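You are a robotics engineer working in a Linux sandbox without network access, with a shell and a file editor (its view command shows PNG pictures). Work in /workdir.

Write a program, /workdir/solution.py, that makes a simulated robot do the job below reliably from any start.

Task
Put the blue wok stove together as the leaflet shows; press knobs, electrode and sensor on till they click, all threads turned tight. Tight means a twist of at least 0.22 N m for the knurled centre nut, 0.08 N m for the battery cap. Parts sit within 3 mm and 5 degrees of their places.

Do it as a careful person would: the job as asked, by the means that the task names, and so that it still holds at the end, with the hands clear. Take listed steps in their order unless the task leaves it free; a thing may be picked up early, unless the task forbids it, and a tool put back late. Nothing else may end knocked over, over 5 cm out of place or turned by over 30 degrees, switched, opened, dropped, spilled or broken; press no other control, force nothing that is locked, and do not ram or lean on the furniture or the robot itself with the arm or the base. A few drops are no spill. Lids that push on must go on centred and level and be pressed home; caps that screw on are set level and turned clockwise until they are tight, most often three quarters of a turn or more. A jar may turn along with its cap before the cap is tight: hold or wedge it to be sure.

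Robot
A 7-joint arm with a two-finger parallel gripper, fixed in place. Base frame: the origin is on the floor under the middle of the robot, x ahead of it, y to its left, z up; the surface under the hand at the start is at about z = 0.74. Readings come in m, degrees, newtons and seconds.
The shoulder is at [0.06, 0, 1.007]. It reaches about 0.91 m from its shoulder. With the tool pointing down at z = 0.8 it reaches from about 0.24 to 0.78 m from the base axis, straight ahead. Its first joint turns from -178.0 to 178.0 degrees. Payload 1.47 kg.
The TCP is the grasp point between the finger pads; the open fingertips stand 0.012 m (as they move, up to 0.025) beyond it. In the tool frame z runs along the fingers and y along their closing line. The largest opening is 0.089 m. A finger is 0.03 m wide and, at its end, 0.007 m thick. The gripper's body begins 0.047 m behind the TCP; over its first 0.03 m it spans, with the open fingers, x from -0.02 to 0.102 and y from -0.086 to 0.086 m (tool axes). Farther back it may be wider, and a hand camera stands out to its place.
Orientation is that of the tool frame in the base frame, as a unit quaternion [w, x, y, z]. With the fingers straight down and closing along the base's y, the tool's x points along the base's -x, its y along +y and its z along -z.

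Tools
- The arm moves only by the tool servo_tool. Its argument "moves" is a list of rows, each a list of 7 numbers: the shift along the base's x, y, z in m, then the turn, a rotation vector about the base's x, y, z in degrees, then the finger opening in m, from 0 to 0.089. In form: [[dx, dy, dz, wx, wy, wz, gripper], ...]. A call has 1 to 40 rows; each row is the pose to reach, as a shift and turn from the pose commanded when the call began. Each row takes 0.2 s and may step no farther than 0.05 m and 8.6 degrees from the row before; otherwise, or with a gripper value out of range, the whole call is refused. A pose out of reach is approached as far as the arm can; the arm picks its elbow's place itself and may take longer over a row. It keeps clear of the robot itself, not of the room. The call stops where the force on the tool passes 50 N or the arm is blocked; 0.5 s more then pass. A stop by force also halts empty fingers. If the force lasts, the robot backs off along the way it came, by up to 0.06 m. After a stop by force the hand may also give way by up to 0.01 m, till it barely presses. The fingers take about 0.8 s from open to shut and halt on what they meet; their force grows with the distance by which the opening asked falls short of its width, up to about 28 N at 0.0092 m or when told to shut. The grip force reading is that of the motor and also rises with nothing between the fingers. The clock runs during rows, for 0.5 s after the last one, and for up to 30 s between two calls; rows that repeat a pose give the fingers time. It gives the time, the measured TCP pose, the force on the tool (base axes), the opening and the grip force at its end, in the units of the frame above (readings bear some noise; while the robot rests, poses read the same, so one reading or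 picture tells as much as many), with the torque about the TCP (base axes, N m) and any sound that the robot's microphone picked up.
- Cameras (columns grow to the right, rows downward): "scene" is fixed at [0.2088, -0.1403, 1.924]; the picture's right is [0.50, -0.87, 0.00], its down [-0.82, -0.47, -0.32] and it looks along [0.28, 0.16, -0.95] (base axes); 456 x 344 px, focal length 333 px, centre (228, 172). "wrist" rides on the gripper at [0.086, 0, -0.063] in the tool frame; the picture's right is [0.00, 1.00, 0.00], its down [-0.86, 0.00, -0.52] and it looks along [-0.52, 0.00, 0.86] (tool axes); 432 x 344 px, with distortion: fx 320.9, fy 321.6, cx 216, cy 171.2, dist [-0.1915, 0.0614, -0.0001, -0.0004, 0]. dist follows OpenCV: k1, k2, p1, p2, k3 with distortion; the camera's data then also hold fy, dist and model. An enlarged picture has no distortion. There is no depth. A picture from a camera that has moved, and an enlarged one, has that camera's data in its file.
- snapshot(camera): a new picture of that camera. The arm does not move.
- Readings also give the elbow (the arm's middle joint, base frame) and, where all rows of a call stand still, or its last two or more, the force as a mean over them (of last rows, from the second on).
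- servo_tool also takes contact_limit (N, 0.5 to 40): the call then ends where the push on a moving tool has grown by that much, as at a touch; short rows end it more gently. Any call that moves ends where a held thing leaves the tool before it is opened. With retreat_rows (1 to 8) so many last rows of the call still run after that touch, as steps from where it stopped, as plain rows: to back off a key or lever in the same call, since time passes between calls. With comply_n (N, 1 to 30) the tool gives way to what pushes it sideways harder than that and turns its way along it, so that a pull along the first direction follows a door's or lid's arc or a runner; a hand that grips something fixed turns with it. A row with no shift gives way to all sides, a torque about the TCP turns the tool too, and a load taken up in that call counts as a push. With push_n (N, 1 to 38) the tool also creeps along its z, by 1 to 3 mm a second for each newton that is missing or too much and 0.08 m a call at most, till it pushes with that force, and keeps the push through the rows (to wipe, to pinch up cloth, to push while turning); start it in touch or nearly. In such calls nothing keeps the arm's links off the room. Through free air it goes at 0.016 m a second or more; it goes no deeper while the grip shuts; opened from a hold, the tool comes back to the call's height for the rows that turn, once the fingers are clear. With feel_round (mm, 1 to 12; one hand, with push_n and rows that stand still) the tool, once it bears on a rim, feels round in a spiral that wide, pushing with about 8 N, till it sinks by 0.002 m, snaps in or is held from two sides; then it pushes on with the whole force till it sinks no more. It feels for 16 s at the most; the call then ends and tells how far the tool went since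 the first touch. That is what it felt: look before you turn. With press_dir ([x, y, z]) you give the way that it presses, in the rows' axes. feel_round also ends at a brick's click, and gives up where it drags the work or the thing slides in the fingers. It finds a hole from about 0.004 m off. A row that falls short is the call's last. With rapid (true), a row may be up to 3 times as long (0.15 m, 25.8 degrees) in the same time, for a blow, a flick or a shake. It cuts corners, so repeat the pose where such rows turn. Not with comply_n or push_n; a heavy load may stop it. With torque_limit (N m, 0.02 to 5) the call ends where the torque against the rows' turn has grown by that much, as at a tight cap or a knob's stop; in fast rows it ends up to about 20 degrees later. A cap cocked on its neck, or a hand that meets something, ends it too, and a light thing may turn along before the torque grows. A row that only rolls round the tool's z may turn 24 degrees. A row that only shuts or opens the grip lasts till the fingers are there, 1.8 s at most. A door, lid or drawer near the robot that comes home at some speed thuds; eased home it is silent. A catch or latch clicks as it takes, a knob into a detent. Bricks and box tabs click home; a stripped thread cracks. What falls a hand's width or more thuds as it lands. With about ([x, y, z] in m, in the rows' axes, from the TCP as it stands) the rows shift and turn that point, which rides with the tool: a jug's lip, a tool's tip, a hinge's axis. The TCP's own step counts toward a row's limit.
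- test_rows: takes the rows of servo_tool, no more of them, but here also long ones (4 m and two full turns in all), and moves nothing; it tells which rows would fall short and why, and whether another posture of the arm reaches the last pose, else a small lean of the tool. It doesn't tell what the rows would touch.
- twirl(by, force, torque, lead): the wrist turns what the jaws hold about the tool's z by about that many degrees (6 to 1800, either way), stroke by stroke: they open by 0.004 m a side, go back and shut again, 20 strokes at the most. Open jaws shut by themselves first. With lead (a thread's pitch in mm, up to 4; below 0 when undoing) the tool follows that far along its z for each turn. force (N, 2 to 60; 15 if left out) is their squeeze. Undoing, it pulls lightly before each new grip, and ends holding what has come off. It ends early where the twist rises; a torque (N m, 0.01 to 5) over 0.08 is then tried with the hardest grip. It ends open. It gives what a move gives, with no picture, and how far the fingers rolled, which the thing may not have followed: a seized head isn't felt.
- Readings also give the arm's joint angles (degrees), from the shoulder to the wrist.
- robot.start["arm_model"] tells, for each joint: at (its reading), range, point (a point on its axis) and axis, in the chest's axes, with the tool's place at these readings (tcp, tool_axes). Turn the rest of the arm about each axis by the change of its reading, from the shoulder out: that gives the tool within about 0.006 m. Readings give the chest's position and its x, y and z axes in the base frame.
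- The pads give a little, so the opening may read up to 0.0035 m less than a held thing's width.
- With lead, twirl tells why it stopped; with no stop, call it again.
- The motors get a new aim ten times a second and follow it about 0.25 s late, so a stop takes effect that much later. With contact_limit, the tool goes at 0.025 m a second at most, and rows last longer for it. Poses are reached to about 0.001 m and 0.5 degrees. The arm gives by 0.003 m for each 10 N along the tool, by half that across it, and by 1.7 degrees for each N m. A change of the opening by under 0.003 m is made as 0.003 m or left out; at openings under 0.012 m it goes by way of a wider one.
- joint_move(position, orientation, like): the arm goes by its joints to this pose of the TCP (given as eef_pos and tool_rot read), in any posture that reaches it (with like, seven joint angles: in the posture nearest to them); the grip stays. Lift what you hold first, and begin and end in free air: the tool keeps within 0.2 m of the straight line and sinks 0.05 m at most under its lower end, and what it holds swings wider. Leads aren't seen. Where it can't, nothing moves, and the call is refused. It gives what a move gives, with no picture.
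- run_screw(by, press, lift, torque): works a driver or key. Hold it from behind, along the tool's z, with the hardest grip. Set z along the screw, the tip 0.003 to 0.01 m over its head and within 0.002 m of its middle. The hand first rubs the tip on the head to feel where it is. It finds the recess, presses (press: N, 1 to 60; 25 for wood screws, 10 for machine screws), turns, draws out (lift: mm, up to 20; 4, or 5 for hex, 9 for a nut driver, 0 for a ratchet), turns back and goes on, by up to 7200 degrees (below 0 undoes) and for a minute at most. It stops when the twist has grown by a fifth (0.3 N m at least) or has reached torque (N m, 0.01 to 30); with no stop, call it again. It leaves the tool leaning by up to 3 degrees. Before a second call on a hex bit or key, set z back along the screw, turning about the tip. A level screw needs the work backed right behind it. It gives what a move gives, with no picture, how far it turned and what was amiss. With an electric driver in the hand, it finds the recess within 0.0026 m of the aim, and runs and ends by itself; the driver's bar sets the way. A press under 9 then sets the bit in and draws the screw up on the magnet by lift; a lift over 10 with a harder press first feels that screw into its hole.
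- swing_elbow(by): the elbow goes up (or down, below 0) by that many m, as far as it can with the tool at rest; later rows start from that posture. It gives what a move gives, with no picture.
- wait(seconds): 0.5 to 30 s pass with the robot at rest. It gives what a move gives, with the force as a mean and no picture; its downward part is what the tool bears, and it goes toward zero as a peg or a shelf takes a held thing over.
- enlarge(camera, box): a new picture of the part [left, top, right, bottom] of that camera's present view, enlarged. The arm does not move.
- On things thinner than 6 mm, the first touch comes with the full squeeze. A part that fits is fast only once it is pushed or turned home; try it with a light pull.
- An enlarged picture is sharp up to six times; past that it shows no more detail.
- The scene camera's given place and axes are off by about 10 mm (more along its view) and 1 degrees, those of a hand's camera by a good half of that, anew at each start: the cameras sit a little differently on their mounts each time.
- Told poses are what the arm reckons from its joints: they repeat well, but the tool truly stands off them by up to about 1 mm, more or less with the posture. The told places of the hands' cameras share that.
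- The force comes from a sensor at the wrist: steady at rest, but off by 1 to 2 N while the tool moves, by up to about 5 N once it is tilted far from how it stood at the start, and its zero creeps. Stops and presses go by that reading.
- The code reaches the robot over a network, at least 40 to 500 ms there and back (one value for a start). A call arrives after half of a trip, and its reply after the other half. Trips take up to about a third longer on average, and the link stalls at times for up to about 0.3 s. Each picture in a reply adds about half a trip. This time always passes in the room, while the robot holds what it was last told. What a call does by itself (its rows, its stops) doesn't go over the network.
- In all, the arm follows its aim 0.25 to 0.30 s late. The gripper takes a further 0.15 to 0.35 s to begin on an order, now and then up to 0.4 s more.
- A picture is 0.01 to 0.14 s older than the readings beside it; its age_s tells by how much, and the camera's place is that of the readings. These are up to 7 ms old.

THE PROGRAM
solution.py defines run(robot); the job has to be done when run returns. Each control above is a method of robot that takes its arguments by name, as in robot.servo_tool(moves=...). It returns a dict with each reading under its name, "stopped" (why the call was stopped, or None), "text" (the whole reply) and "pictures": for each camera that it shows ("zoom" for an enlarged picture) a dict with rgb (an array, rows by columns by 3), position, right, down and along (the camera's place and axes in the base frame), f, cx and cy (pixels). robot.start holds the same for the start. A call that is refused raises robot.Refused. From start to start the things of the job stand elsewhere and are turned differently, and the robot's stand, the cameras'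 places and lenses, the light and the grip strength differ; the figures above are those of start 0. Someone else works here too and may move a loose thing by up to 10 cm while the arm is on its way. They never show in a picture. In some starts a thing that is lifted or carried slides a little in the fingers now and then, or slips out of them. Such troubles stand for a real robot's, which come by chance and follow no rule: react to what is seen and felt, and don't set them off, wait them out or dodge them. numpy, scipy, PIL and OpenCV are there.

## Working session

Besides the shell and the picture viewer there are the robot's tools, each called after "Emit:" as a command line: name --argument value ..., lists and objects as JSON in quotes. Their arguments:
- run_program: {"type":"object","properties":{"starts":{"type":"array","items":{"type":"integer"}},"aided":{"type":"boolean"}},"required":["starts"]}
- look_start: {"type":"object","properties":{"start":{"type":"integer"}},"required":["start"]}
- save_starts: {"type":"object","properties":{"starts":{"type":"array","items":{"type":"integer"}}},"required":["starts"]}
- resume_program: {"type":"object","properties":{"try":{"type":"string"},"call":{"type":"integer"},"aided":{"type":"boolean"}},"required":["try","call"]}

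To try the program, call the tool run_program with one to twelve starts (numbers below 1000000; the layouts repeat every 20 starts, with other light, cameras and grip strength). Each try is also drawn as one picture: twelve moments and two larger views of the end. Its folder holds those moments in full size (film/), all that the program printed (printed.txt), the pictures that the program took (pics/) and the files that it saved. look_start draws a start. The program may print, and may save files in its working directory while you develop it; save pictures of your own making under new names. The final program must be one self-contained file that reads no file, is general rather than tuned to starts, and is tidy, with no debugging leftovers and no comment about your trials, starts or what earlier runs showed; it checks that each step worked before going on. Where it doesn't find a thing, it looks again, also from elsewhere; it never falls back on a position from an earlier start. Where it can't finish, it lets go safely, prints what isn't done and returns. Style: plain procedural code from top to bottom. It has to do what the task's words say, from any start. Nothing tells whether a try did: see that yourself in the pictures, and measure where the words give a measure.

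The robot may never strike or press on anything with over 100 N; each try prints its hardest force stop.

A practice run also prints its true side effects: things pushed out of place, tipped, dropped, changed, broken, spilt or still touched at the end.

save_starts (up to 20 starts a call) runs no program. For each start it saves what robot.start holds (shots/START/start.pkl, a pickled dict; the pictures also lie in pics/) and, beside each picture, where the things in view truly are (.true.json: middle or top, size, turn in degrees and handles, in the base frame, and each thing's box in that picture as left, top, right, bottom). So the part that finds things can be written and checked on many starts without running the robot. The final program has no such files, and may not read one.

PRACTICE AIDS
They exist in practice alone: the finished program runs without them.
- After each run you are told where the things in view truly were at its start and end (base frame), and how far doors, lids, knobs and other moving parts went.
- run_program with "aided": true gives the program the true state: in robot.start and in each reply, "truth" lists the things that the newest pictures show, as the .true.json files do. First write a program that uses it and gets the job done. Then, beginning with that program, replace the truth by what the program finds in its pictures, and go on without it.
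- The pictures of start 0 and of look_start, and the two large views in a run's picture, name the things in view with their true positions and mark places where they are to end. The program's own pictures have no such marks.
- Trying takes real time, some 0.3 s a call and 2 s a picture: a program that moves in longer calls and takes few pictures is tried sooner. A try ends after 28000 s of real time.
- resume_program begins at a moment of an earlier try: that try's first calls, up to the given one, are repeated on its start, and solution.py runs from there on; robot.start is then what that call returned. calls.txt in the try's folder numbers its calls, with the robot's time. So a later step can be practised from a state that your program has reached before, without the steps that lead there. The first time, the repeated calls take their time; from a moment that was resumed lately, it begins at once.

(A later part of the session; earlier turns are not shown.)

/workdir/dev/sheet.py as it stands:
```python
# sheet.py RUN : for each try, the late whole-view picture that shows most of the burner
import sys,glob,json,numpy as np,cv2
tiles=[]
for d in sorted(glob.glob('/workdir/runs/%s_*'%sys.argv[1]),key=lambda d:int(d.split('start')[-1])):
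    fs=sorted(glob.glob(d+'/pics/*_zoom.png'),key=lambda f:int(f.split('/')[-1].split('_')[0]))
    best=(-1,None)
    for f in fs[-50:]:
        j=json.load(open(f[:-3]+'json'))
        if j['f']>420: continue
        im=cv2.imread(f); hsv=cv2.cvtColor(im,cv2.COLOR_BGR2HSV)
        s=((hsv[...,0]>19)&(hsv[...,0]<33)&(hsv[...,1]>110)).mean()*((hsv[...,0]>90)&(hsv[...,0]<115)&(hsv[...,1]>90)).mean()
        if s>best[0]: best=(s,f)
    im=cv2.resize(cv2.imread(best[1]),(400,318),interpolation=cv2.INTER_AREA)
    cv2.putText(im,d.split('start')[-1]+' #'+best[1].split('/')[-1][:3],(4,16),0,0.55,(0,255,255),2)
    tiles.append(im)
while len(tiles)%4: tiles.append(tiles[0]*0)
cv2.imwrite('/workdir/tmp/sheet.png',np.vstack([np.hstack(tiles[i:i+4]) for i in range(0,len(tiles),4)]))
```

Emit:
run_program --starts '[162,163,164,165,166,167,168,169,170,171,172,173]'

```text
start 162: the program ran to its end; ended at 1118 s after 591 calls; force stops 0; side effects: none; picture: runs/040_start162/film.png
truly, at the start (base frame, m): wok stove body middle [0.45, -0.35, 0.792], turned -139.0 degrees; drip pan middle [0.512, -0.09, 0.749], turned -141.0 degrees; air collar middle [0.649, -0.3, 0.749], turned 51.0 degrees; burner body middle [0.347, -0.573, 0.754], turned -136.0 degrees; large flame ring middle [0.688, 0.072, 0.753], turned 36.0 degrees; small flame ring middle [0.593, -0.227, 0.75], turned -141.0 degrees; burner cap middle [0.128, -0.535, 0.748], turned 72.0 degrees; wind shield middle [0.757, -0.146, 0.77], turned 54.0 degrees; igniter battery middle [0.115, -0.644, 0.765], turned -47.0 degrees; pan support middle [0.319, -0.68, 0.803], turned -45.0 degrees; pan support middle [0.294, -0.705, 0.803], turned -45.0 degrees; pan support middle [0.268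, -0.731, 0.803], turned -45.0 degrees; pan support middle [0.242, -0.756, 0.803], turned -45.0 degrees; knurled centre nut middle [0.034, -0.578, 0.75], turned 23.0 degrees; spark electrode middle [0.214, -0.385, 0.776], turned -134.0 degrees; flame sensor middle [0.18, -0.421, 0.776], turned -134.0 degrees
truly, at the end (base frame, m): wok stove body middle [0.45, -0.35, 0.792], turned -139.0 degrees; drip pan middle [0.467, -0.37, 0.795], turned -160.0 degrees; burner body middle [0.467, -0.37, 0.821], turned -112.0 degrees; large flame ring middle [0.467, -0.37, 0.832], turned 63.0 degrees; small flame ring middle [0.467, -0.37, 0.833], turned -159.0 degrees; burner cap middle [0.467, -0.37, 0.857], turned 112.0 degrees; wind shield middle [0.467, -0.371, 0.81], turned 5.0 degrees; pan support middle [0.564, -0.377, 0.831], turned -4.0 degrees; pan support middle [0.459, -0.466, 0.831], turned -94.0 degrees; pan support middle [0.475, -0.274, 0.831], turned 86.0 degrees; pan support middle [0.37, -0.363, 0.831], turned 176.0 degrees; spark electrode middle [0.526, -0.319, 0.82], turned -24.0 degrees; flame sensor middle [0.408, -0.421, 0.82], turned 161.0 degrees; battery cap middle [0.301, -0.309, 0.821], turned 22.0 degrees; valve knob middle [0.431, -0.197, 0.797], turned 22.0 degrees; valve knob middle [0.346, -0.27, 0.797], turned -172.0 degrees
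The stove is put together.

start 163: the program ran to its end; ended at 1246 s after 627 calls; force stops 0; side effects: none; picture: runs/040_start163/film.png
truly, at the start (base frame, m): wok stove body middle [0.524, 0.022, 0.792], turned -91.0 degrees; drip pan middle [0.426, 0.228, 0.749], turned -90.0 degrees; air collar middle [0.536, 0.182, 0.749], turned -29.0 degrees; burner body middle [0.602, -0.19, 0.754], turned -79.0 degrees; large flame ring middle [0.399, 0.415, 0.753], turned 73.0 degrees; small flame ring middle [0.745, 0.196, 0.75], turned -65.0 degrees; burner cap middle [0.793, -0.224, 0.748], turned 2.0 degrees; wind shield middle [0.635, 0.384, 0.77], turned 161.0 degrees; igniter battery middle [0.743, -0.274, 0.765], turned -174.0 degrees; pan support middle [0.618, -0.294, 0.803], turned -2.0 degrees; pan support middle [0.617, -0.33, 0.803], turned -2.0 degrees; pan support middle [0.616, -0.366, 0.803], turned -2.0 degrees; pan support middle [0.614, -0.402, 0.803], turned -2.0 degrees; knurled centre nut middle [0.367, -0.155, 0.75], turned 8.0 degrees; spark electrode middle [0.488, -0.28, 0.776], turned -99.0 degrees; flame sensor middle [0.48, -0.33, 0.776], turned -99.0 degrees
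truly, at the end (base frame, m): wok stove body middle [0.524, 0.022, 0.792], turned -91.0 degrees; drip pan middle [0.549, 0.021, 0.795], turned -106.0 degrees; burner body middle [0.55, 0.022, 0.821], turned -57.0 degrees; large flame ring middle [0.55, 0.023, 0.832], turned 76.0 degrees; small flame ring middle [0.551, 0.022, 0.833], turned 173.0 degrees; burner cap middle [0.55, 0.022, 0.857], turned 6.0 degrees; wind shield middle [0.55, 0.022, 0.81], turned 110.0 degrees; pan support middle [0.62, 0.088, 0.831], turned 44.0 degrees; pan support middle [0.617, -0.048, 0.831], turned -46.0 degrees; pan support middle [0.484, 0.092, 0.831], turned 134.0 degrees; pan support middle [0.481, -0.045, 0.831], turned -136.0 degrees; spark electrode middle [0.552, 0.1, 0.82], turned 25.0 degrees; flame sensor middle [0.549, -0.056, 0.82], turned -151.0 degrees; battery cap middle [0.394, -0.061, 0.821], turned 109.0 degrees; valve knob middle [0.397, 0.11, 0.797], turned 74.0 degrees; valve knob middle [0.396, 0.054, 0.797], turned 47.0 degrees
The stove is put together.

start 164: the program ran to its end; ended at 1128 s after 584 calls; force stops 0; side effects: none; picture: runs/040_start164/film.png
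truly, at the start (base frame, m): wok stove body middle [0.401, -0.296, 0.792], turned -133.0 degrees; drip pan middle [0.466, -0.056, 0.749], turned 129.0 degrees; air collar middle [0.563, -0.211, 0.749], turned 122.0 degrees; burner body middle [0.266, -0.464, 0.754], turned 138.0 degrees; large flame ring middle [0.655, 0.13, 0.753], turned -60.0 degrees; small flame ring middle [0.643, -0.094, 0.75], turned 38.0 degrees; burner cap middle [0.36, -0.541, 0.748], turned 32.0 degrees; wind shield middle [0.835, -0.169, 0.77], turned -48.0 degrees; igniter battery middle [0.331, -0.689, 0.765], turned 9.0 degrees; pan support middle [0.219, -0.564, 0.803], turned -47.0 degrees; pan support middle [0.193, -0.589, 0.803], turned -47.0 degrees; pan support middle [0.166, -0.613, 0.803], turned -47.0 degrees; pan support middle [0.14, -0.638, 0.803], turned -47.0 degrees; knurled centre nut middle [0.084, -0.552, 0.75], turned 108.0 degrees; spark electrode middle [0.136, -0.306, 0.776], turned -123.0 degrees; flame sensor middle [0.109, -0.348, 0.776], turned -123.0 degrees
truly, at the end (base frame, m): wok stove body middle [0.401, -0.296, 0.792], turned -133.0 degrees; drip pan middle [0.42, -0.314, 0.795], turned 110.0 degrees; burner body middle [0.42, -0.314, 0.821], turned 160.0 degrees; large flame ring middle [0.421, -0.313, 0.832], turned -47.0 degrees; small flame ring middle [0.42, -0.313, 0.833], turned 81.0 degrees; burner cap middle [0.42, -0.313, 0.857], turned 50.0 degrees; wind shield middle [0.421, -0.313, 0.81], turned -21.0 degrees; pan support middle [0.517, -0.31, 0.831], turned 2.0 degrees; pan support middle [0.424, -0.41, 0.831], turned -88.0 degrees; pan support middle [0.416, -0.217, 0.831], turned 92.0 degrees; pan support middle [0.324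, -0.318, 0.831], turned -178.0 degrees; spark electrode middle [0.473, -0.256, 0.82], turned 2.0 degrees; flame sensor middle [0.368, -0.371, 0.82], turned -174.0 degrees; battery cap middle [0.248, -0.272, 0.821], turned 123.0 degrees; valve knob middle [0.288, -0.228, 0.797], turned 67.0 degrees; valve knob middle [0.326, -0.187, 0.797], turned 56.0 degrees
The stove is put together.

start 165: the program ran to its end; ended at 1447 s after 599 calls; force stops 0; side effects: none; picture: runs/040_start165/film.png
truly, at the start (base frame, m): wok stove body middle [0.484, 0.03, 0.792], turned -90.0 degrees; drip pan middle [0.363, 0.255, 0.749], turned -87.0 degrees; air collar middle [0.492, 0.243, 0.749], turned 53.0 degrees; burner body middle [0.564, -0.192, 0.754], turned -166.0 degrees; large flame ring middle [0.352, 0.486, 0.753], turned 96.0 degrees; small flame ring middle [0.558, 0.259, 0.75], turned 92.0 degrees; burner cap middle [0.44, -0.153, 0.748], turned -173.0 degrees; wind shield middle [0.601, 0.478, 0.77], turned 120.0 degrees; igniter battery middle [0.773, -0.303, 0.765], turned 152.0 degrees; pan support middle [0.546, -0.355, 0.803], turned -8.0 degrees; pan support middle [0.541, -0.391, 0.803], turned -8.0 degrees; pan support middle [0.536, -0.426, 0.803], turned -8.0 degrees; pan support middle [0.531, -0.462, 0.803], turned -8.0 degrees; knurled centre nut middle [0.407, -0.422, 0.75], turned 28.0 degrees; spark electrode middle [0.4, -0.265, 0.776], turned -90.0 degrees; flame sensor middle [0.4, -0.315, 0.776], turned -90.0 degrees
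truly, at the end (base frame, m): wok stove body middle [0.484, 0.03, 0.792], turned -90.0 degrees; drip pan middle [0.51, 0.03, 0.795], turned -111.0 degrees; burner body middle [0.51, 0.03, 0.821], turned -142.0 degrees; large flame ring middle [0.51, 0.029, 0.832], turned -19.0 degrees; small flame ring middle [0.511, 0.029, 0.833], turned 32.0 degrees; burner cap middle [0.51, 0.03, 0.857], turned -143.0 degrees; wind shield middle [0.51, 0.03, 0.81], turned 74.0 degrees; pan support middle [0.578, 0.099, 0.831], turned 45.0 degrees; pan support middle [0.579, -0.038, 0.831], turned -45.0 degrees; pan support middle [0.442, 0.098, 0.831], turned 135.0 degrees; pan support middle [0.442, -0.038, 0.831], turned -135.0 degrees; spark electrode middle [0.51, 0.108, 0.82], turned 40.0 degrees; flame sensor middle [0.51, -0.048, 0.82], turned -135.0 degrees; battery cap middle [0.355, -0.056, 0.821], turned 121.0 degrees; valve knob middle [0.355, 0.059, 0.797], turned 14.0 degrees; valve knob middle [0.355, 0.003, 0.797], turned -105.0 degrees
The stove is put together.

start 166: the program ran to its end; ended at 1122 s after 590 calls; force stops 0; side effects: none; picture: runs/040_start166/film.png
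truly, at the start (base frame, m): wok stove body middle [0.465, -0.284, 0.792], turned -141.0 degrees; drip pan middle [0.521, 0.002, 0.749], turned -131.0 degrees; air collar middle [0.61, -0.078, 0.749], turned -127.0 degrees; burner body middle [0.317, -0.482, 0.754], turned -145.0 degrees; large flame ring middle [0.681, 0.116, 0.753], turned -153.0 degrees; small flame ring middle [0.633, -0.173, 0.75], turned -101.0 degrees; burner cap middle [0.284, -0.153, 0.748], turned -130.0 degrees; wind shield middle [0.82, -0.095, 0.77], turned -114.0 degrees; pan support middle [0.284, -0.612, 0.803], turned -60.0 degrees; pan support middle [0.253, -0.63, 0.803], turned -60.0 degrees; pan support middle [0.222, -0.648, 0.803], turned -60.0 degrees; pan support middle [0.191, -0.666, 0.803], turned -60.0 degrees; knurled centre nut middle [0.227, -0.21, 0.75], turned -130.0 degrees; battery cap middle [0.017, -0.406, 0.757], turned -175.0 degrees; valve knob middle [0.187, -0.529, 0.751], turned 107.0 degrees; valve knob middle [0.186, -0.26, 0.751], turned -144.0 degrees
truly, at the end (base frame, m): wok stove body middle [0.465, -0.284, 0.792], turned -141.0 degrees; drip pan middle [0.481, -0.304, 0.795], turned -167.0 degrees; burner body middle [0.48, -0.303, 0.821], turned -116.0 degrees; large flame ring middle [0.481, -0.304, 0.832], turned 162.0 degrees; small flame ring middle [0.481, -0.304, 0.833], turned -148.0 degrees; burner cap middle [0.481, -0.304, 0.857], turned -132.0 degrees; wind shield middle [0.481, -0.303, 0.81], turned -86.0 degrees; pan support middle [0.577, -0.315, 0.831], turned -6.0 degrees; pan support middle [0.47, -0.4, 0.831], turned -96.0 degrees; pan support middle [0.492, -0.208, 0.831], turned 83.0 degrees; pan support middle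 [0.385, -0.294, 0.831], turned 174.0 degrees; spark electrode middle [0.542, -0.255, 0.82], turned -26.0 degrees; flame sensor middle [0.42, -0.353, 0.82], turned -22.0 degrees; battery cap middle [0.317, -0.236, 0.821], turned -83.0 degrees; valve knob middle [0.451, -0.13, 0.797], turned -174.0 degrees; valve knob middle [0.363, -0.2, 0.797], turned -80.0 degrees
The stove is put together.

start 167: the program ran to its end; ended at 1383 s after 639 calls; force stops 0; side effects: none; picture: runs/040_start167/film.png
truly, at the start (base frame, m): wok stove body middle [0.455, 0.032, 0.792], turned -89.0 degrees; drip pan middle [0.344, 0.257, 0.749], turned -102.0 degrees; air collar middle [0.52, 0.2, 0.749], turned 27.0 degrees; burner body middle [0.552, -0.195, 0.754], turned -78.0 degrees; large flame ring middle [0.357, 0.502, 0.753], turned -164.0 degrees; small flame ring middle [0.664, 0.215, 0.75], turned 6.0 degrees; burner cap middle [0.446, -0.413, 0.748], turned -136.0 degrees; wind shield middle [0.557, 0.417, 0.77], turned -96.0 degrees; igniter battery middle [0.712, -0.352, 0.765], turned -124.0 degrees; pan support middle [0.555, -0.35, 0.803], turned 18.0 degrees; pan support middle [0.566, -0.384, 0.803], turned 18.0 degrees; pan support middle [0.577, -0.418, 0.803], turned 18.0 degrees; pan support middle [0.589, -0.453, 0.803], turned 18.0 degrees; knurled centre nut middle [0.377, -0.435, 0.75], turned 126.0 degrees; spark electrode middle [0.421, -0.219, 0.776], turned -94.0 degrees; flame sensor middle [0.417, -0.269, 0.776], turned -94.0 degrees
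truly, at the end (base frame, m): wok stove body middle [0.454, 0.032, 0.792], turned -89.0 degrees; drip pan middle [0.48, 0.032, 0.795], turned -126.0 degrees; burner body middle [0.481, 0.032, 0.821], turned -53.0 degrees; large flame ring middle [0.481, 0.032, 0.832], turned -164.0 degrees; small flame ring middle [0.48, 0.033, 0.833], turned -78.0 degrees; burner cap middle [0.481, 0.032, 0.857], turned -30.0 degrees; wind shield middle [0.48, 0.031, 0.81], turned -149.0 degrees; pan support middle [0.548, 0.103, 0.831], turned 46.0 degrees; pan support middle [0.55, -0.035, 0.831], turned -44.0 degrees; pan support middle [0.411, 0.1, 0.831], turned 136.0 degrees; pan support middle [0.413, -0.037, 0.831], turned -134.0 degrees; spark electrode middle [0.479, 0.11, 0.82], turned 27.0 degrees; flame sensor middle [0.482, -0.046, 0.82], turned -144.0 degrees; battery cap middle [0.327, -0.057, 0.821], turned -177.0 degrees; valve knob middle [0.324, 0.114, 0.797], turned 132.0 degrees; valve knob middle [0.325, 0.058, 0.797], turned -44.0 degrees
The stove is put together.

start 168: the program ran to its end; ended at 1135 s after 592 calls; force stops 0; side effects: none; picture: runs/040_start168/film.png
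truly, at the start (base frame, m): wok stove body middle [0.399, -0.286, 0.792], turned -135.0 degrees; drip pan middle [0.507, -0.081, 0.749], turned -139.0 degrees; air collar middle [0.489, 0.051, 0.749], turned 135.0 degrees; burner body middle [0.307, -0.49, 0.754], turned -143.0 degrees; large flame ring middle [0.616, 0.126, 0.753], turned -93.0 degrees; small flame ring middle [0.573, -0.22, 0.75], turned -132.0 degrees; burner cap middle [0.324, -0.714, 0.748], turned 167.0 degrees; wind shield middle [0.77, -0.128, 0.77], turned 31.0 degrees; igniter battery middle [0.14, -0.351, 0.765], turned -67.0 degrees; pan support middle [0.2, -0.546, 0.803], turned -38.0 degrees; pan support middle [0.178, -0.574, 0.803], turned -38.0 degrees; pan support middle [0.156, -0.602, 0.803], turned -38.0 degrees; pan support middle [0.134, -0.631, 0.803], turned -38.0 degrees; knurled centre nut middle [0.022, -0.671, 0.75], turned -115.0 degrees; spark electrode middle [0.053, -0.43, 0.776], turned -98.0 degrees; flame sensor middle [0.046, -0.479, 0.776], turned -98.0 degrees
truly, at the end (base frame, m): wok stove body middle [0.399, -0.285, 0.792], turned -135.0 degrees; drip pan middle [0.417, -0.305, 0.795], turned -159.0 degrees; burner body middle [0.417, -0.304, 0.821], turned -119.0 degrees; large flame ring middle [0.417, -0.303, 0.832], turned -68.0 degrees; small flame ring middle [0.417, -0.303, 0.833], turned -122.0 degrees; burner cap middle [0.417, -0.303, 0.857], turned -162.0 degrees; wind shield middle [0.417, -0.304, 0.81], turned -9.0 degrees; pan support middle [0.514, -0.304, 0.831], turned 0.0 degrees; pan support middle [0.417, -0.4, 0.831], turned -90.0 degrees; pan support middle [0.417, -0.207, 0.831], turned 90.0 degrees; pan support middle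 [0.321, -0.304, 0.831], turned -180.0 degrees; spark electrode middle [0.472, -0.249, 0.82], turned 41.0 degrees; flame sensor middle [0.362, -0.359, 0.82], turned -140.0 degrees; battery cap middle [0.247, -0.255, 0.821], turned 45.0 degrees; valve knob middle [0.368, -0.134, 0.797], turned 122.0 degrees; valve knob middle [0.328, -0.174, 0.797], turned -54.0 degrees
The stove is put together.

start 169: the program ran to its end; ended at 1170 s after 590 calls; force stops 0; side effects: none; picture: runs/040_start169/film.png
truly, at the start (base frame, m): wok stove body middle [0.525, 0.074, 0.792], turned -89.0 degrees; drip pan middle [0.415, 0.311, 0.749], turned -82.0 degrees; air collar middle [0.66, 0.241, 0.749], turned 76.0 degrees; burner body middle [0.662, -0.135, 0.754], turned -2.0 degrees; large flame ring middle [0.434, 0.479, 0.753], turned 108.0 degrees; small flame ring middle [0.574, 0.249, 0.75], turned 109.0 degrees; burner cap middle [0.496, -0.171, 0.748], turned 51.0 degrees; wind shield middle [0.673, 0.454, 0.77], turned -19.0 degrees; igniter battery middle [0.373, -0.1, 0.765], turned -117.0 degrees; pan support middle [0.663, -0.282, 0.803], turned 11.0 degrees; pan support middle [0.67, -0.317, 0.803], turned 11.0 degrees; pan support middle [0.677, -0.353, 0.803], turned 11.0 degrees; pan support middle [0.684, -0.388, 0.803], turned 11.0 degrees; knurled centre nut middle [0.398, -0.403, 0.75], turned -66.0 degrees; battery cap middle [0.526, -0.443, 0.757], turned 79.0 degrees; valve knob middle [0.411, -0.333, 0.751], turned -49.0 degrees
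truly, at the end (base frame, m): wok stove body middle [0.525, 0.074, 0.792], turned -89.0 degrees; drip pan middle [0.551, 0.075, 0.795], turned -106.0 degrees; burner body middle [0.552, 0.075, 0.821], turned 23.0 degrees; large flame ring middle [0.551, 0.074, 0.832], turned 90.0 degrees; small flame ring middle [0.552, 0.075, 0.833], turned 70.0 degrees; burner cap middle [0.552, 0.075, 0.857], turned 83.0 degrees; wind shield middle [0.551, 0.075, 0.81], turned -34.0 degrees; pan support middle [0.618, 0.144, 0.831], turned 46.0 degrees; pan support middle [0.62, 0.007, 0.831], turned -44.0 degrees; pan support middle [0.482, 0.142, 0.831], turned 136.0 degrees; pan support middle [0.484, 0.005, 0.831], turned -134.0 degrees; spark electrode middle [0.55, 0.153, 0.82], turned 50.0 degrees; flame sensor middle [0.552, -0.003, 0.82], turned 35.0 degrees; battery cap middle [0.397, -0.013, 0.821], turned 171.0 degrees; valve knob middle [0.396, 0.046, 0.797], turned 46.0 degrees; valve knob middle [0.396, 0.102, 0.797], turned -117.0 degrees
The stove is put together.

start 170: the program ran to its end; ended at 1171 s after 592 calls; force stops 0; side effects: none; picture: runs/040_start170/film.png
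truly, at the start (base frame, m): wok stove body middle [0.478, 0.135, 0.792], turned -91.0 degrees; drip pan middle [0.425, 0.374, 0.749], turned -112.0 degrees; air collar middle [0.342, 0.494, 0.749], turned 2.0 degrees; burner body middle [0.536, -0.076, 0.754], turned -92.0 degrees; large flame ring middle [0.387, 0.635, 0.753], turned -86.0 degrees; small flame ring middle [0.606, 0.317, 0.75], turned -42.0 degrees; burner cap middle [0.399, -0.031, 0.748], turned 17.0 degrees; wind shield middle [0.718, 0.52, 0.77], turned -136.0 degrees; igniter battery middle [0.347, -0.104, 0.765], turned -62.0 degrees; pan support middle [0.693, -0.202, 0.803], turned -22.0 degrees; pan support middle [0.679, -0.235, 0.803], turned -22.0 degrees; pan support middle [0.665, -0.268, 0.803], turned -22.0 degrees; pan support middle [0.652, -0.302, 0.803], turned -22.0 degrees; knurled centre nut middle [0.418, -0.287, 0.75], turned -164.0 degrees; spark electrode middle [0.529, -0.18, 0.776], turned -107.0 degrees; flame sensor middle [0.515, -0.227, 0.776], turned -107.0 degrees
truly, at the end (base frame, m): wok stove body middle [0.478, 0.135, 0.792], turned -91.0 degrees; drip pan middle [0.504, 0.134, 0.795], turned -143.0 degrees; burner body middle [0.505, 0.134, 0.821], turned -62.0 degrees; large flame ring middle [0.504, 0.134, 0.832], turned -116.0 degrees; small flame ring middle [0.504, 0.135, 0.833], turned 11.0 degrees; burner cap middle [0.504, 0.134, 0.857], turned 101.0 degrees; wind shield middle [0.504, 0.134, 0.81], turned -96.0 degrees; pan support middle [0.437, 0.204, 0.831], turned 134.0 degrees; pan support middle [0.571, 0.065, 0.831], turned -46.0 degrees; pan support middle [0.574, 0.201, 0.831], turned 44.0 degrees; pan support middle [0.435,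 0.068, 0.831], turned -136.0 degrees; spark electrode middle [0.506, 0.212, 0.82], turned 4.0 degrees; flame sensor middle [0.503, 0.056, 0.82], turned 9.0 degrees; battery cap middle [0.348, 0.051, 0.821], turned 177.0 degrees; valve knob middle [0.351, 0.222, 0.797], turned -132.0 degrees; valve knob middle [0.35, 0.166, 0.797], turned 172.0 degrees
The stove is put together.

start 171: the program ran to its end; ended at 1278 s after 657 calls; force stops 0; side effects: none; picture: runs/040_start171/film.png
truly, at the start (base frame, m): wok stove body middle [0.434, -0.321, 0.792], turned -135.0 degrees; drip pan middle [0.527, -0.113, 0.749], turned -140.0 degrees; air collar middle [0.413, -0.082, 0.749], turned 131.0 degrees; burner body middle [0.399, -0.714, 0.754], turned -40.0 degrees; large flame ring middle [0.654, 0.116, 0.753], turned 38.0 degrees; small flame ring middle [0.613, -0.213, 0.75], turned -140.0 degrees; burner cap middle [0.256, -0.381, 0.748], turned -104.0 degrees; wind shield middle [0.787, -0.15, 0.77], turned -132.0 degrees; igniter battery middle [0.077, -0.668, 0.765], turned -65.0 degrees; pan support middle [0.258, -0.612, 0.803], turned -45.0 degrees; pan support middle [0.232, -0.638, 0.803], turned -45.0 degrees; pan support middle [0.207, -0.663, 0.803], turned -45.0 degrees; pan support middle [0.181, -0.689, 0.803], turned -45.0 degrees; knurled centre nut middle [0.127, -0.756, 0.75], turned 39.0 degrees; battery cap middle [0.176, -0.495, 0.757], turned 81.0 degrees; valve knob middle [0.356, -0.554, 0.751], turned -140.0 degrees
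truly, at the end (base frame, m): wok stove body middle [0.434, -0.321, 0.792], turned -135.0 degrees; drip pan middle [0.453, -0.339, 0.795], turned -154.0 degrees; burner body middle [0.453, -0.339, 0.821], turned -17.0 degrees; large flame ring middle [0.453, -0.339, 0.832], turned 49.0 degrees; small flame ring middle [0.453, -0.339, 0.833], turned 110.0 degrees; burner cap middle [0.453, -0.34, 0.857], turned -39.0 degrees; wind shield middle [0.453, -0.341, 0.81], turned -158.0 degrees; pan support middle [0.549, -0.34, 0.831], turned 0.0 degrees; pan support middle [0.452, -0.436, 0.831], turned -90.0 degrees; pan support middle [0.452, -0.242, 0.831], turned 90.0 degrees; pan support middle [0.356, -0.339, 0.831], turned -180.0 degrees; spark electrode middle [0.508, -0.284, 0.82], turned 10.0 degrees; flame sensor middle [0.398, -0.394, 0.82], turned 11.0 degrees; battery cap middle [0.282, -0.291, 0.821], turned 160.0 degrees; valve knob middle [0.364, -0.209, 0.797], turned -174.0 degrees; valve knob middle [0.403, -0.17, 0.797], turned -173.0 degrees
The stove is put together.

start 172: the program ran to its end; ended at 1392 s after 751 calls; force stops 0; side effects: none; picture: runs/040_start172/film.png
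truly, at the start (base frame, m): wok stove body middle [0.508, 0.027, 0.792], turned -89.0 degrees; drip pan middle [0.363, 0.259, 0.749], turned -87.0 degrees; air collar middle [0.54, 0.225, 0.749], turned 48.0 degrees; burner body middle [0.558, -0.182, 0.754], turned -87.0 degrees; large flame ring middle [0.39, 0.473, 0.753], turned 147.0 degrees; small flame ring middle [0.627, 0.22, 0.75], turned -74.0 degrees; burner cap middle [0.47, -0.322, 0.748], turned -100.0 degrees; wind shield middle [0.697, 0.439, 0.77], turned 46.0 degrees; igniter battery middle [0.427, -0.134, 0.765], turned 163.0 degrees; pan support middle [0.619, -0.301, 0.803], turned -8.0 degrees; pan support middle [0.614, -0.337, 0.803], turned -8.0 degrees; pan support middle [0.609, -0.373, 0.803], turned -8.0 degrees; pan support middle [0.604, -0.408, 0.803], turned -8.0 degrees; knurled centre nut middle [0.423, -0.181, 0.75], turned -116.0 degrees; battery cap middle [0.353, -0.452, 0.757], turned 154.0 degrees; valve knob middle [0.361, -0.167, 0.751], turned -87.0 degrees
truly, at the end (base frame, m): wok stove body middle [0.508, 0.027, 0.792], turned -89.0 degrees; drip pan middle [0.535, 0.027, 0.795], turned -109.0 degrees; burner body middle [0.534, 0.027, 0.821], turned -67.0 degrees; large flame ring middle [0.534, 0.027, 0.832], turned 89.0 degrees; small flame ring middle [0.535, 0.027, 0.833], turned -108.0 degrees; burner cap middle [0.534, 0.027, 0.857], turned -33.0 degrees; wind shield middle [0.533, 0.028, 0.81], turned 44.0 degrees; pan support middle [0.602, 0.098, 0.831], turned 46.0 degrees; pan support middle [0.605, -0.04, 0.831], turned -43.0 degrees; pan support middle [0.464, 0.094, 0.831], turned 136.0 degrees; pan support middle [0.468, -0.042, 0.831],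 turned -134.0 degrees; spark electrode middle [0.533, 0.105, 0.82], turned 42.0 degrees; flame sensor middle [0.536, -0.051, 0.82], turned -134.0 degrees; battery cap middle [0.381, -0.062, 0.821], turned -101.0 degrees; valve knob middle [0.377, 0.109, 0.797], turned -6.0 degrees; valve knob middle [0.379, 0.053, 0.797], turned -1.0 degrees
The stove is put together.

start 173: the program ran to its end; ended at 1115 s after 602 calls; force stops 0; side effects: none; picture: runs/040_start173/film.png
truly, at the start (base frame, m): wok stove body middle [0.5, 0.043, 0.792], turned -92.0 degrees; drip pan middle [0.401, 0.283, 0.749], turned -97.0 degrees; air collar middle [0.507, 0.259, 0.749], turned -89.0 degrees; burner body middle [0.565, -0.172, 0.754], turned -6.0 degrees; large flame ring middle [0.353, 0.445, 0.753], turned -81.0 degrees; small flame ring middle [0.602, 0.25, 0.75], turned -48.0 degrees; burner cap middle [0.409, -0.158, 0.748], turned 75.0 degrees; wind shield middle [0.674, 0.466, 0.77], turned -29.0 degrees; pan support middle [0.706, -0.295, 0.803], turned -31.0 degrees; pan support middle [0.687, -0.326, 0.803], turned -31.0 degrees; pan support middle [0.669, -0.357, 0.803], turned -31.0 degrees; pan support middle [0.65, -0.388, 0.803], turned -31.0 degrees; knurled centre nut middle [0.278, -0.013, 0.75], turned -73.0 degrees; spark electrode middle [0.409, -0.246, 0.776], turned -88.0 degrees; flame sensor middle [0.411, -0.296, 0.776], turned -88.0 degrees; battery cap middle [0.334, -0.307, 0.757], turned 87.0 degrees
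truly, at the end (base frame, m): wok stove body middle [0.5, 0.043, 0.792], turned -92.0 degrees; drip pan middle [0.526, 0.041, 0.795], turned -124.0 degrees; burner body middle [0.526, 0.041, 0.821], turned 17.0 degrees; large flame ring middle [0.526, 0.042, 0.832], turned -82.0 degrees; small flame ring middle [0.526, 0.042, 0.833], turned -141.0 degrees; burner cap middle [0.527, 0.042, 0.857], turned 104.0 degrees; wind shield middle [0.528, 0.041, 0.81], turned -37.0 degrees; pan support middle [0.456, -0.024, 0.831], turned -137.0 degrees; pan support middle [0.46, 0.112, 0.831], turned 133.0 degrees; pan support middle [0.597, 0.108, 0.831], turned 43.0 degrees; pan support middle [0.592, -0.029, 0.831], turned -47.0 degrees; spark electrode middle [0.529, 0.12, 0.82], turned 33.0 degrees; flame sensor middle [0.524, -0.036, 0.82], turned -140.0 degrees; battery cap middle [0.368, -0.039, 0.821], turned -178.0 degrees; valve knob middle [0.374, 0.132, 0.797], turned -81.0 degrees; valve knob middle [0.372, 0.076, 0.797], turned -5.0 degrees
The stove is put together.
```

```bash
cd /workdir && python3 dev/sheet.py 040 && for d in runs/040_start*; do echo "$d left-tool:$(grep -c 'left the tool' $d/replies.txt) thud:$(grep -ci 'thud' $d/replies.txt) click:$(grep -ci 'click' $d/replies.txt) crack:$(grep -ci 'crack' $d/replies.txt) twirl:$(grep -c twirl $d/calls.txt)"; done; head -c 1500 runs/040_start172/replies.txt
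```

```text
runs/040_start162 left-tool: thud: click: crack: twirl:22
runs/040_start163 left-tool: thud: click: crack: twirl:22
runs/040_start164 left-tool: thud: click: crack: twirl:22
runs/040_start165 left-tool: thud: click: crack: twirl:22
runs/040_start166 left-tool: thud: click: crack: twirl:22
runs/040_start167 left-tool: thud: click: crack: twirl:22
runs/040_start168 left-tool: thud: click: crack: twirl:22
runs/040_start169 left-tool: thud: click: crack: twirl:22
runs/040_start170 left-tool: thud: click: crack: twirl:22
runs/040_start171 left-tool: thud: click: crack: twirl:22
runs/040_start172 left-tool: thud: click: crack: twirl:22
runs/040_start173 left-tool: thud: click: crack: twirl:22
grep: runs/040_start162/replies.txt: No such file or directory
grep: runs/040_start162/replies.txt: No such file or directory
grep: runs/040_start162/replies.txt: No such file or directory
grep: runs/040_start162/replies.txt: No such file or directory
grep: runs/040_start163/replies.txt: No such file or directory
grep: runs/040_start163/replies.txt: No such file or directory
grep: runs/040_start163/replies.txt: No such file or directory
grep: runs/040_start163/replies.txt: No such file or directory
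grep: runs/040_start164/replies.txt: No such file or directory
grep: runs/040_start164/replies.txt: No such file or directory
grep: runs/040_start164/replies.txt: No such file or directory
grep: runs/040_start164/replies.txt: No such file or directory
grep: runs/040_start165/replies.txt: No such file or directory
grep: runs/040_start165/replies.txt: No such file or directory
grep: runs/040_start165/replies.txt: No such file or directory
grep: runs/040_start165/replies.txt: No such file or directory
grep: runs/040_start166/replies.txt: No such file or directory
grep: runs/040_start166/replies.txt: No such file or directory
grep: runs/040_start166/replies.txt: No such file or directory
grep: runs/040_start166/replies.txt: No such file or directory
grep: runs/040_start167/replies.txt: No such file or directory
grep: runs/040_start167/replies.txt: No such file or directory
grep: runs/040_start167/replies.txt: No such file or directory
grep: runs/040_start167/replies.txt: No such file or directory
grep: runs/040_start168/replies.txt: No such file or directory
grep: runs/040_start168/replies.txt: No such file or directory
grep: runs/040_start168/replies.txt: No such file or directory
grep: runs/040_start168/replies.txt: No such file or directory
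grep: runs/040_start169/replies.txt: No such file or directory
grep: runs/040_start169/replies.txt: No such file or directory
grep: runs/040_start169/replies.txt: No such file or directory
grep: runs/040_start169/replies.txt: No such file or directory
grep: runs/040_start170/replies.txt: No such file or directory
grep: runs/040_start170/replies.txt: No such file or directory
grep: runs/040_start170/replies.txt: No such file or directory
grep: runs/040_start170/replies.txt: No such file or directory
grep: runs/040_start171/replies.txt: No such file or directory
grep: runs/040_start171/replies.txt: No such file or directory
grep: runs/040_start171/replies.txt: No such file or directory
grep: runs/040_start171/replies.txt: No such file or directory
grep: runs/040_start172/replies.txt: No such file or directory
grep: runs/040_start172/replies.txt: No such file or directory
grep: runs/040_start172/replies.txt: No such file or directory
grep: runs/040_start172/replies.txt: No such file or directory
grep: runs/040_start173/replies.txt: No such file or directory
grep: runs/040_start173/replies.txt: No such file or directory
grep: runs/040_start173/replies.txt: No such file or directory
grep: runs/040_start173/replies.txt: No such file or directory
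head: cannot open 'runs/040_start172/replies.txt' for reading: No such file or directory
```

View /workdir/tmp/sheet.png

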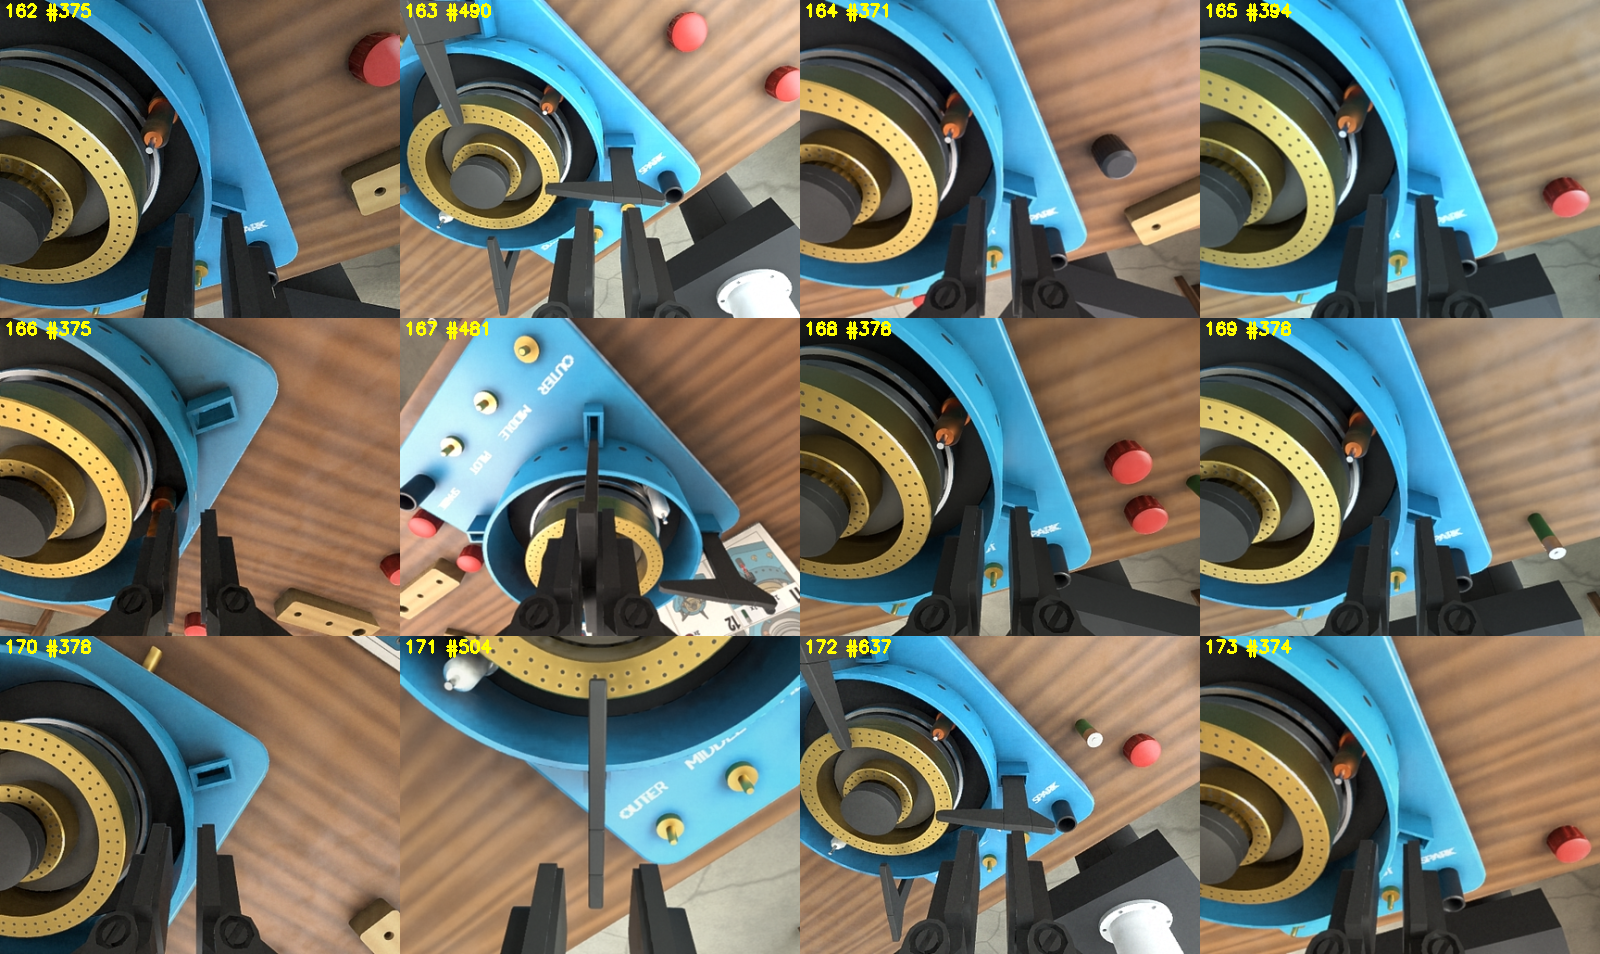

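```bash
cd /workdir && ls runs/040_start172 runs/040_start172/film; python3 -c "
from PIL import Image
import glob
for f in sorted(glob.glob('runs/040_start172/film/*'))[-3:]+['runs/040_start172/film.png']:
    try: print(f, Image.open(f).size)
    except Exception as e: print(f, e)
"; sed -n '1,4p;300,312p' runs/040_start172/calls.txt | cut -c1-200
```

```text
runs/040_start172:
calls.txt
film
film.png
pics
printed.txt
solution.py

runs/040_start172/film:
00_0s.png
01_61s.png
02_105s.png
03_152s.png
04_219s.png
05_311s.png
06_496s.png
07_681s.png
08_886s.png
09_1039s.png
10_1215s.png
11_1392s.png
runs/040_start172/film/09_1039s.png (640, 400)
runs/040_start172/film/10_1215s.png (640, 400)
runs/040_start172/film/11_1392s.png (640, 400)
runs/040_start172/film.png (1280, 1000)
1 1.4 s servo_tool
2 1.7 s snapshot
3 5.8 s joint_move
4 5.9 s enlarge
300 547.6 s servo_tool
301 547.8 s enlarge
302 549.9 s servo_tool
303 552.0 s servo_tool
304 557.0 s servo_tool
305 558.5 s servo_tool
306 558.6 s enlarge
307 559.0 s enlarge
308 560.4 s servo_tool
309 561.4 s servo_tool
310 562.4 s servo_tool
311 565.3 s servo_tool
312 568.0 s servo_tool
```

View /workdir/runs/040_start172/film.png

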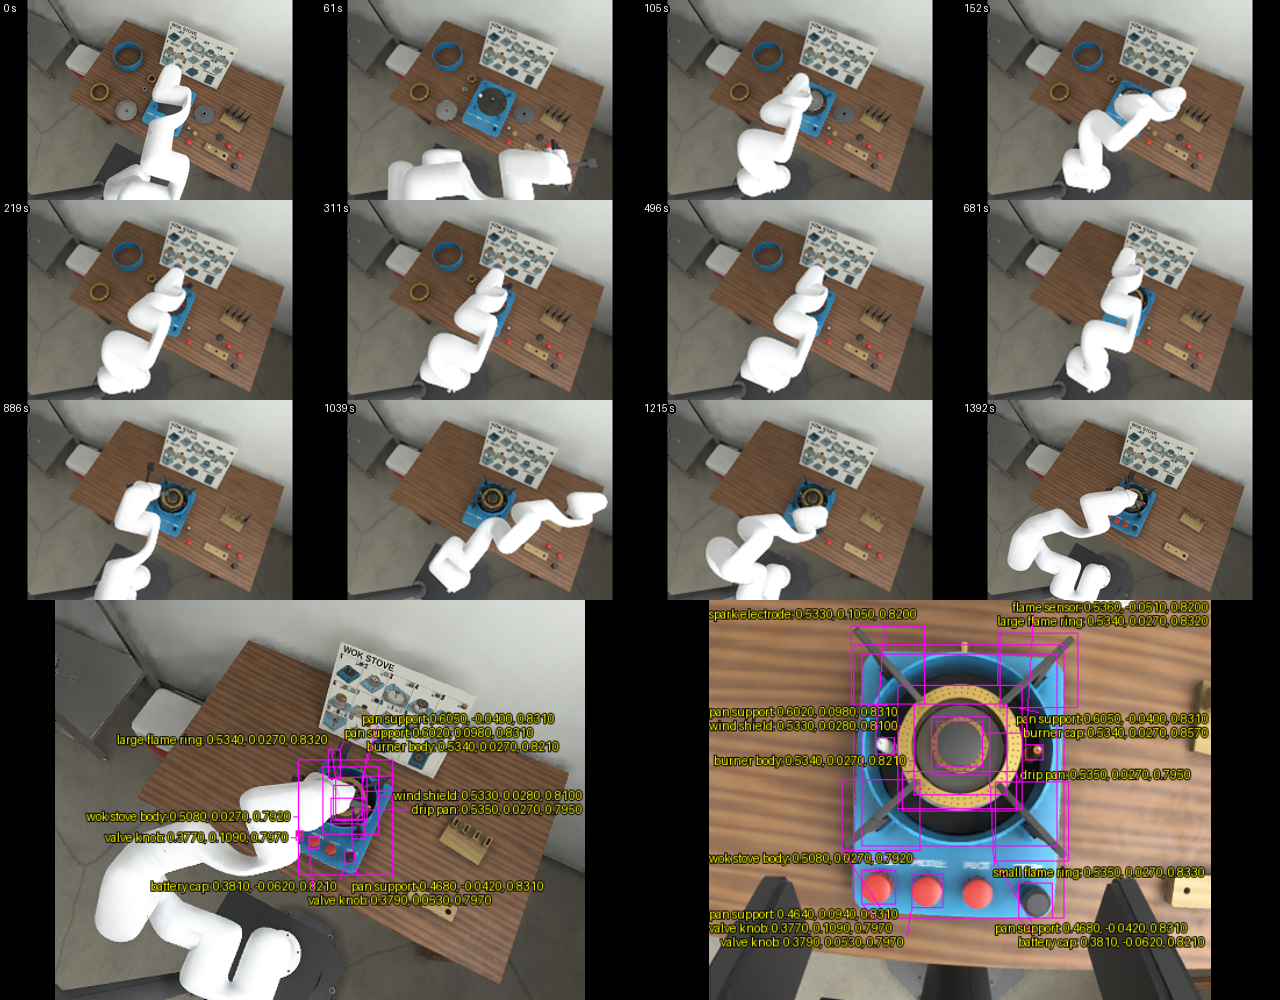

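```bash
cd /workdir && cat > dev/ends.py <<'E'
import sys, glob
from PIL import Image, ImageDraw
ds = sorted(glob.glob(f'runs/{sys.argv[1]}_start*'))
W, H = 400, 320
sheet = Image.new('RGB', (4 * W, ((len(ds) + 3) // 4) * H))
for i, d in enumerate(ds):
    im = Image.open(sorted(glob.glob(d + '/film/*'))[-1]).convert('RGB')
    im = Image.open(d + '/film.png').convert('RGB').crop((709, 600, 1211, 1000)).resize((W, H), Image.LANCZOS)
    ImageDraw.Draw(im).text((3, 3), d.split('start')[1], fill=(255, 255, 255))
    sheet.paste(im, ((i % 4) * W, (i // 4) * H))
sheet.save('tmp/sheet.png')
E
python3 dev/ends.py 040
python3 - <<'E'
import glob
for d in sorted(glob.glob('/workdir/runs/040_start*')):
    rows=[l.split() for l in open(d+'/calls.txt')]
    s=''.join({'servo_tool':'s','enlarge':'e','joint_move':'J','twirl':'T','snapshot':'n'}.get(r[3],'?') for r in rows)
    import re
    quads=[(m.start()+1, float(rows[m.start()][1])) for m in re.finditer('eeee',s)]
    print(d[-3:], len(rows), 'wide looks after survey:', [(a,round(t)) for a,t in quads[8:-1]])
E
```

```text
162 591 wide looks after survey: []
163 627 wide looks after survey: [(76, 114)]
164 584 wide looks after survey: []
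165 599 wide looks after survey: [(113, 222)]
166 590 wide looks after survey: []
167 638 wide looks after survey: [(551, 1218)]
168 592 wide looks after survey: []
169 590 wide looks after survey: []
170 592 wide looks after survey: []
171 657 wide looks after survey: [(99, 148)]
172 751 wide looks after survey: [(44, 61), (49, 64), (54, 66), (59, 69), (64, 71), (486, 878), (490, 886), (494, 891)]
173 602 wide looks after survey: []
```

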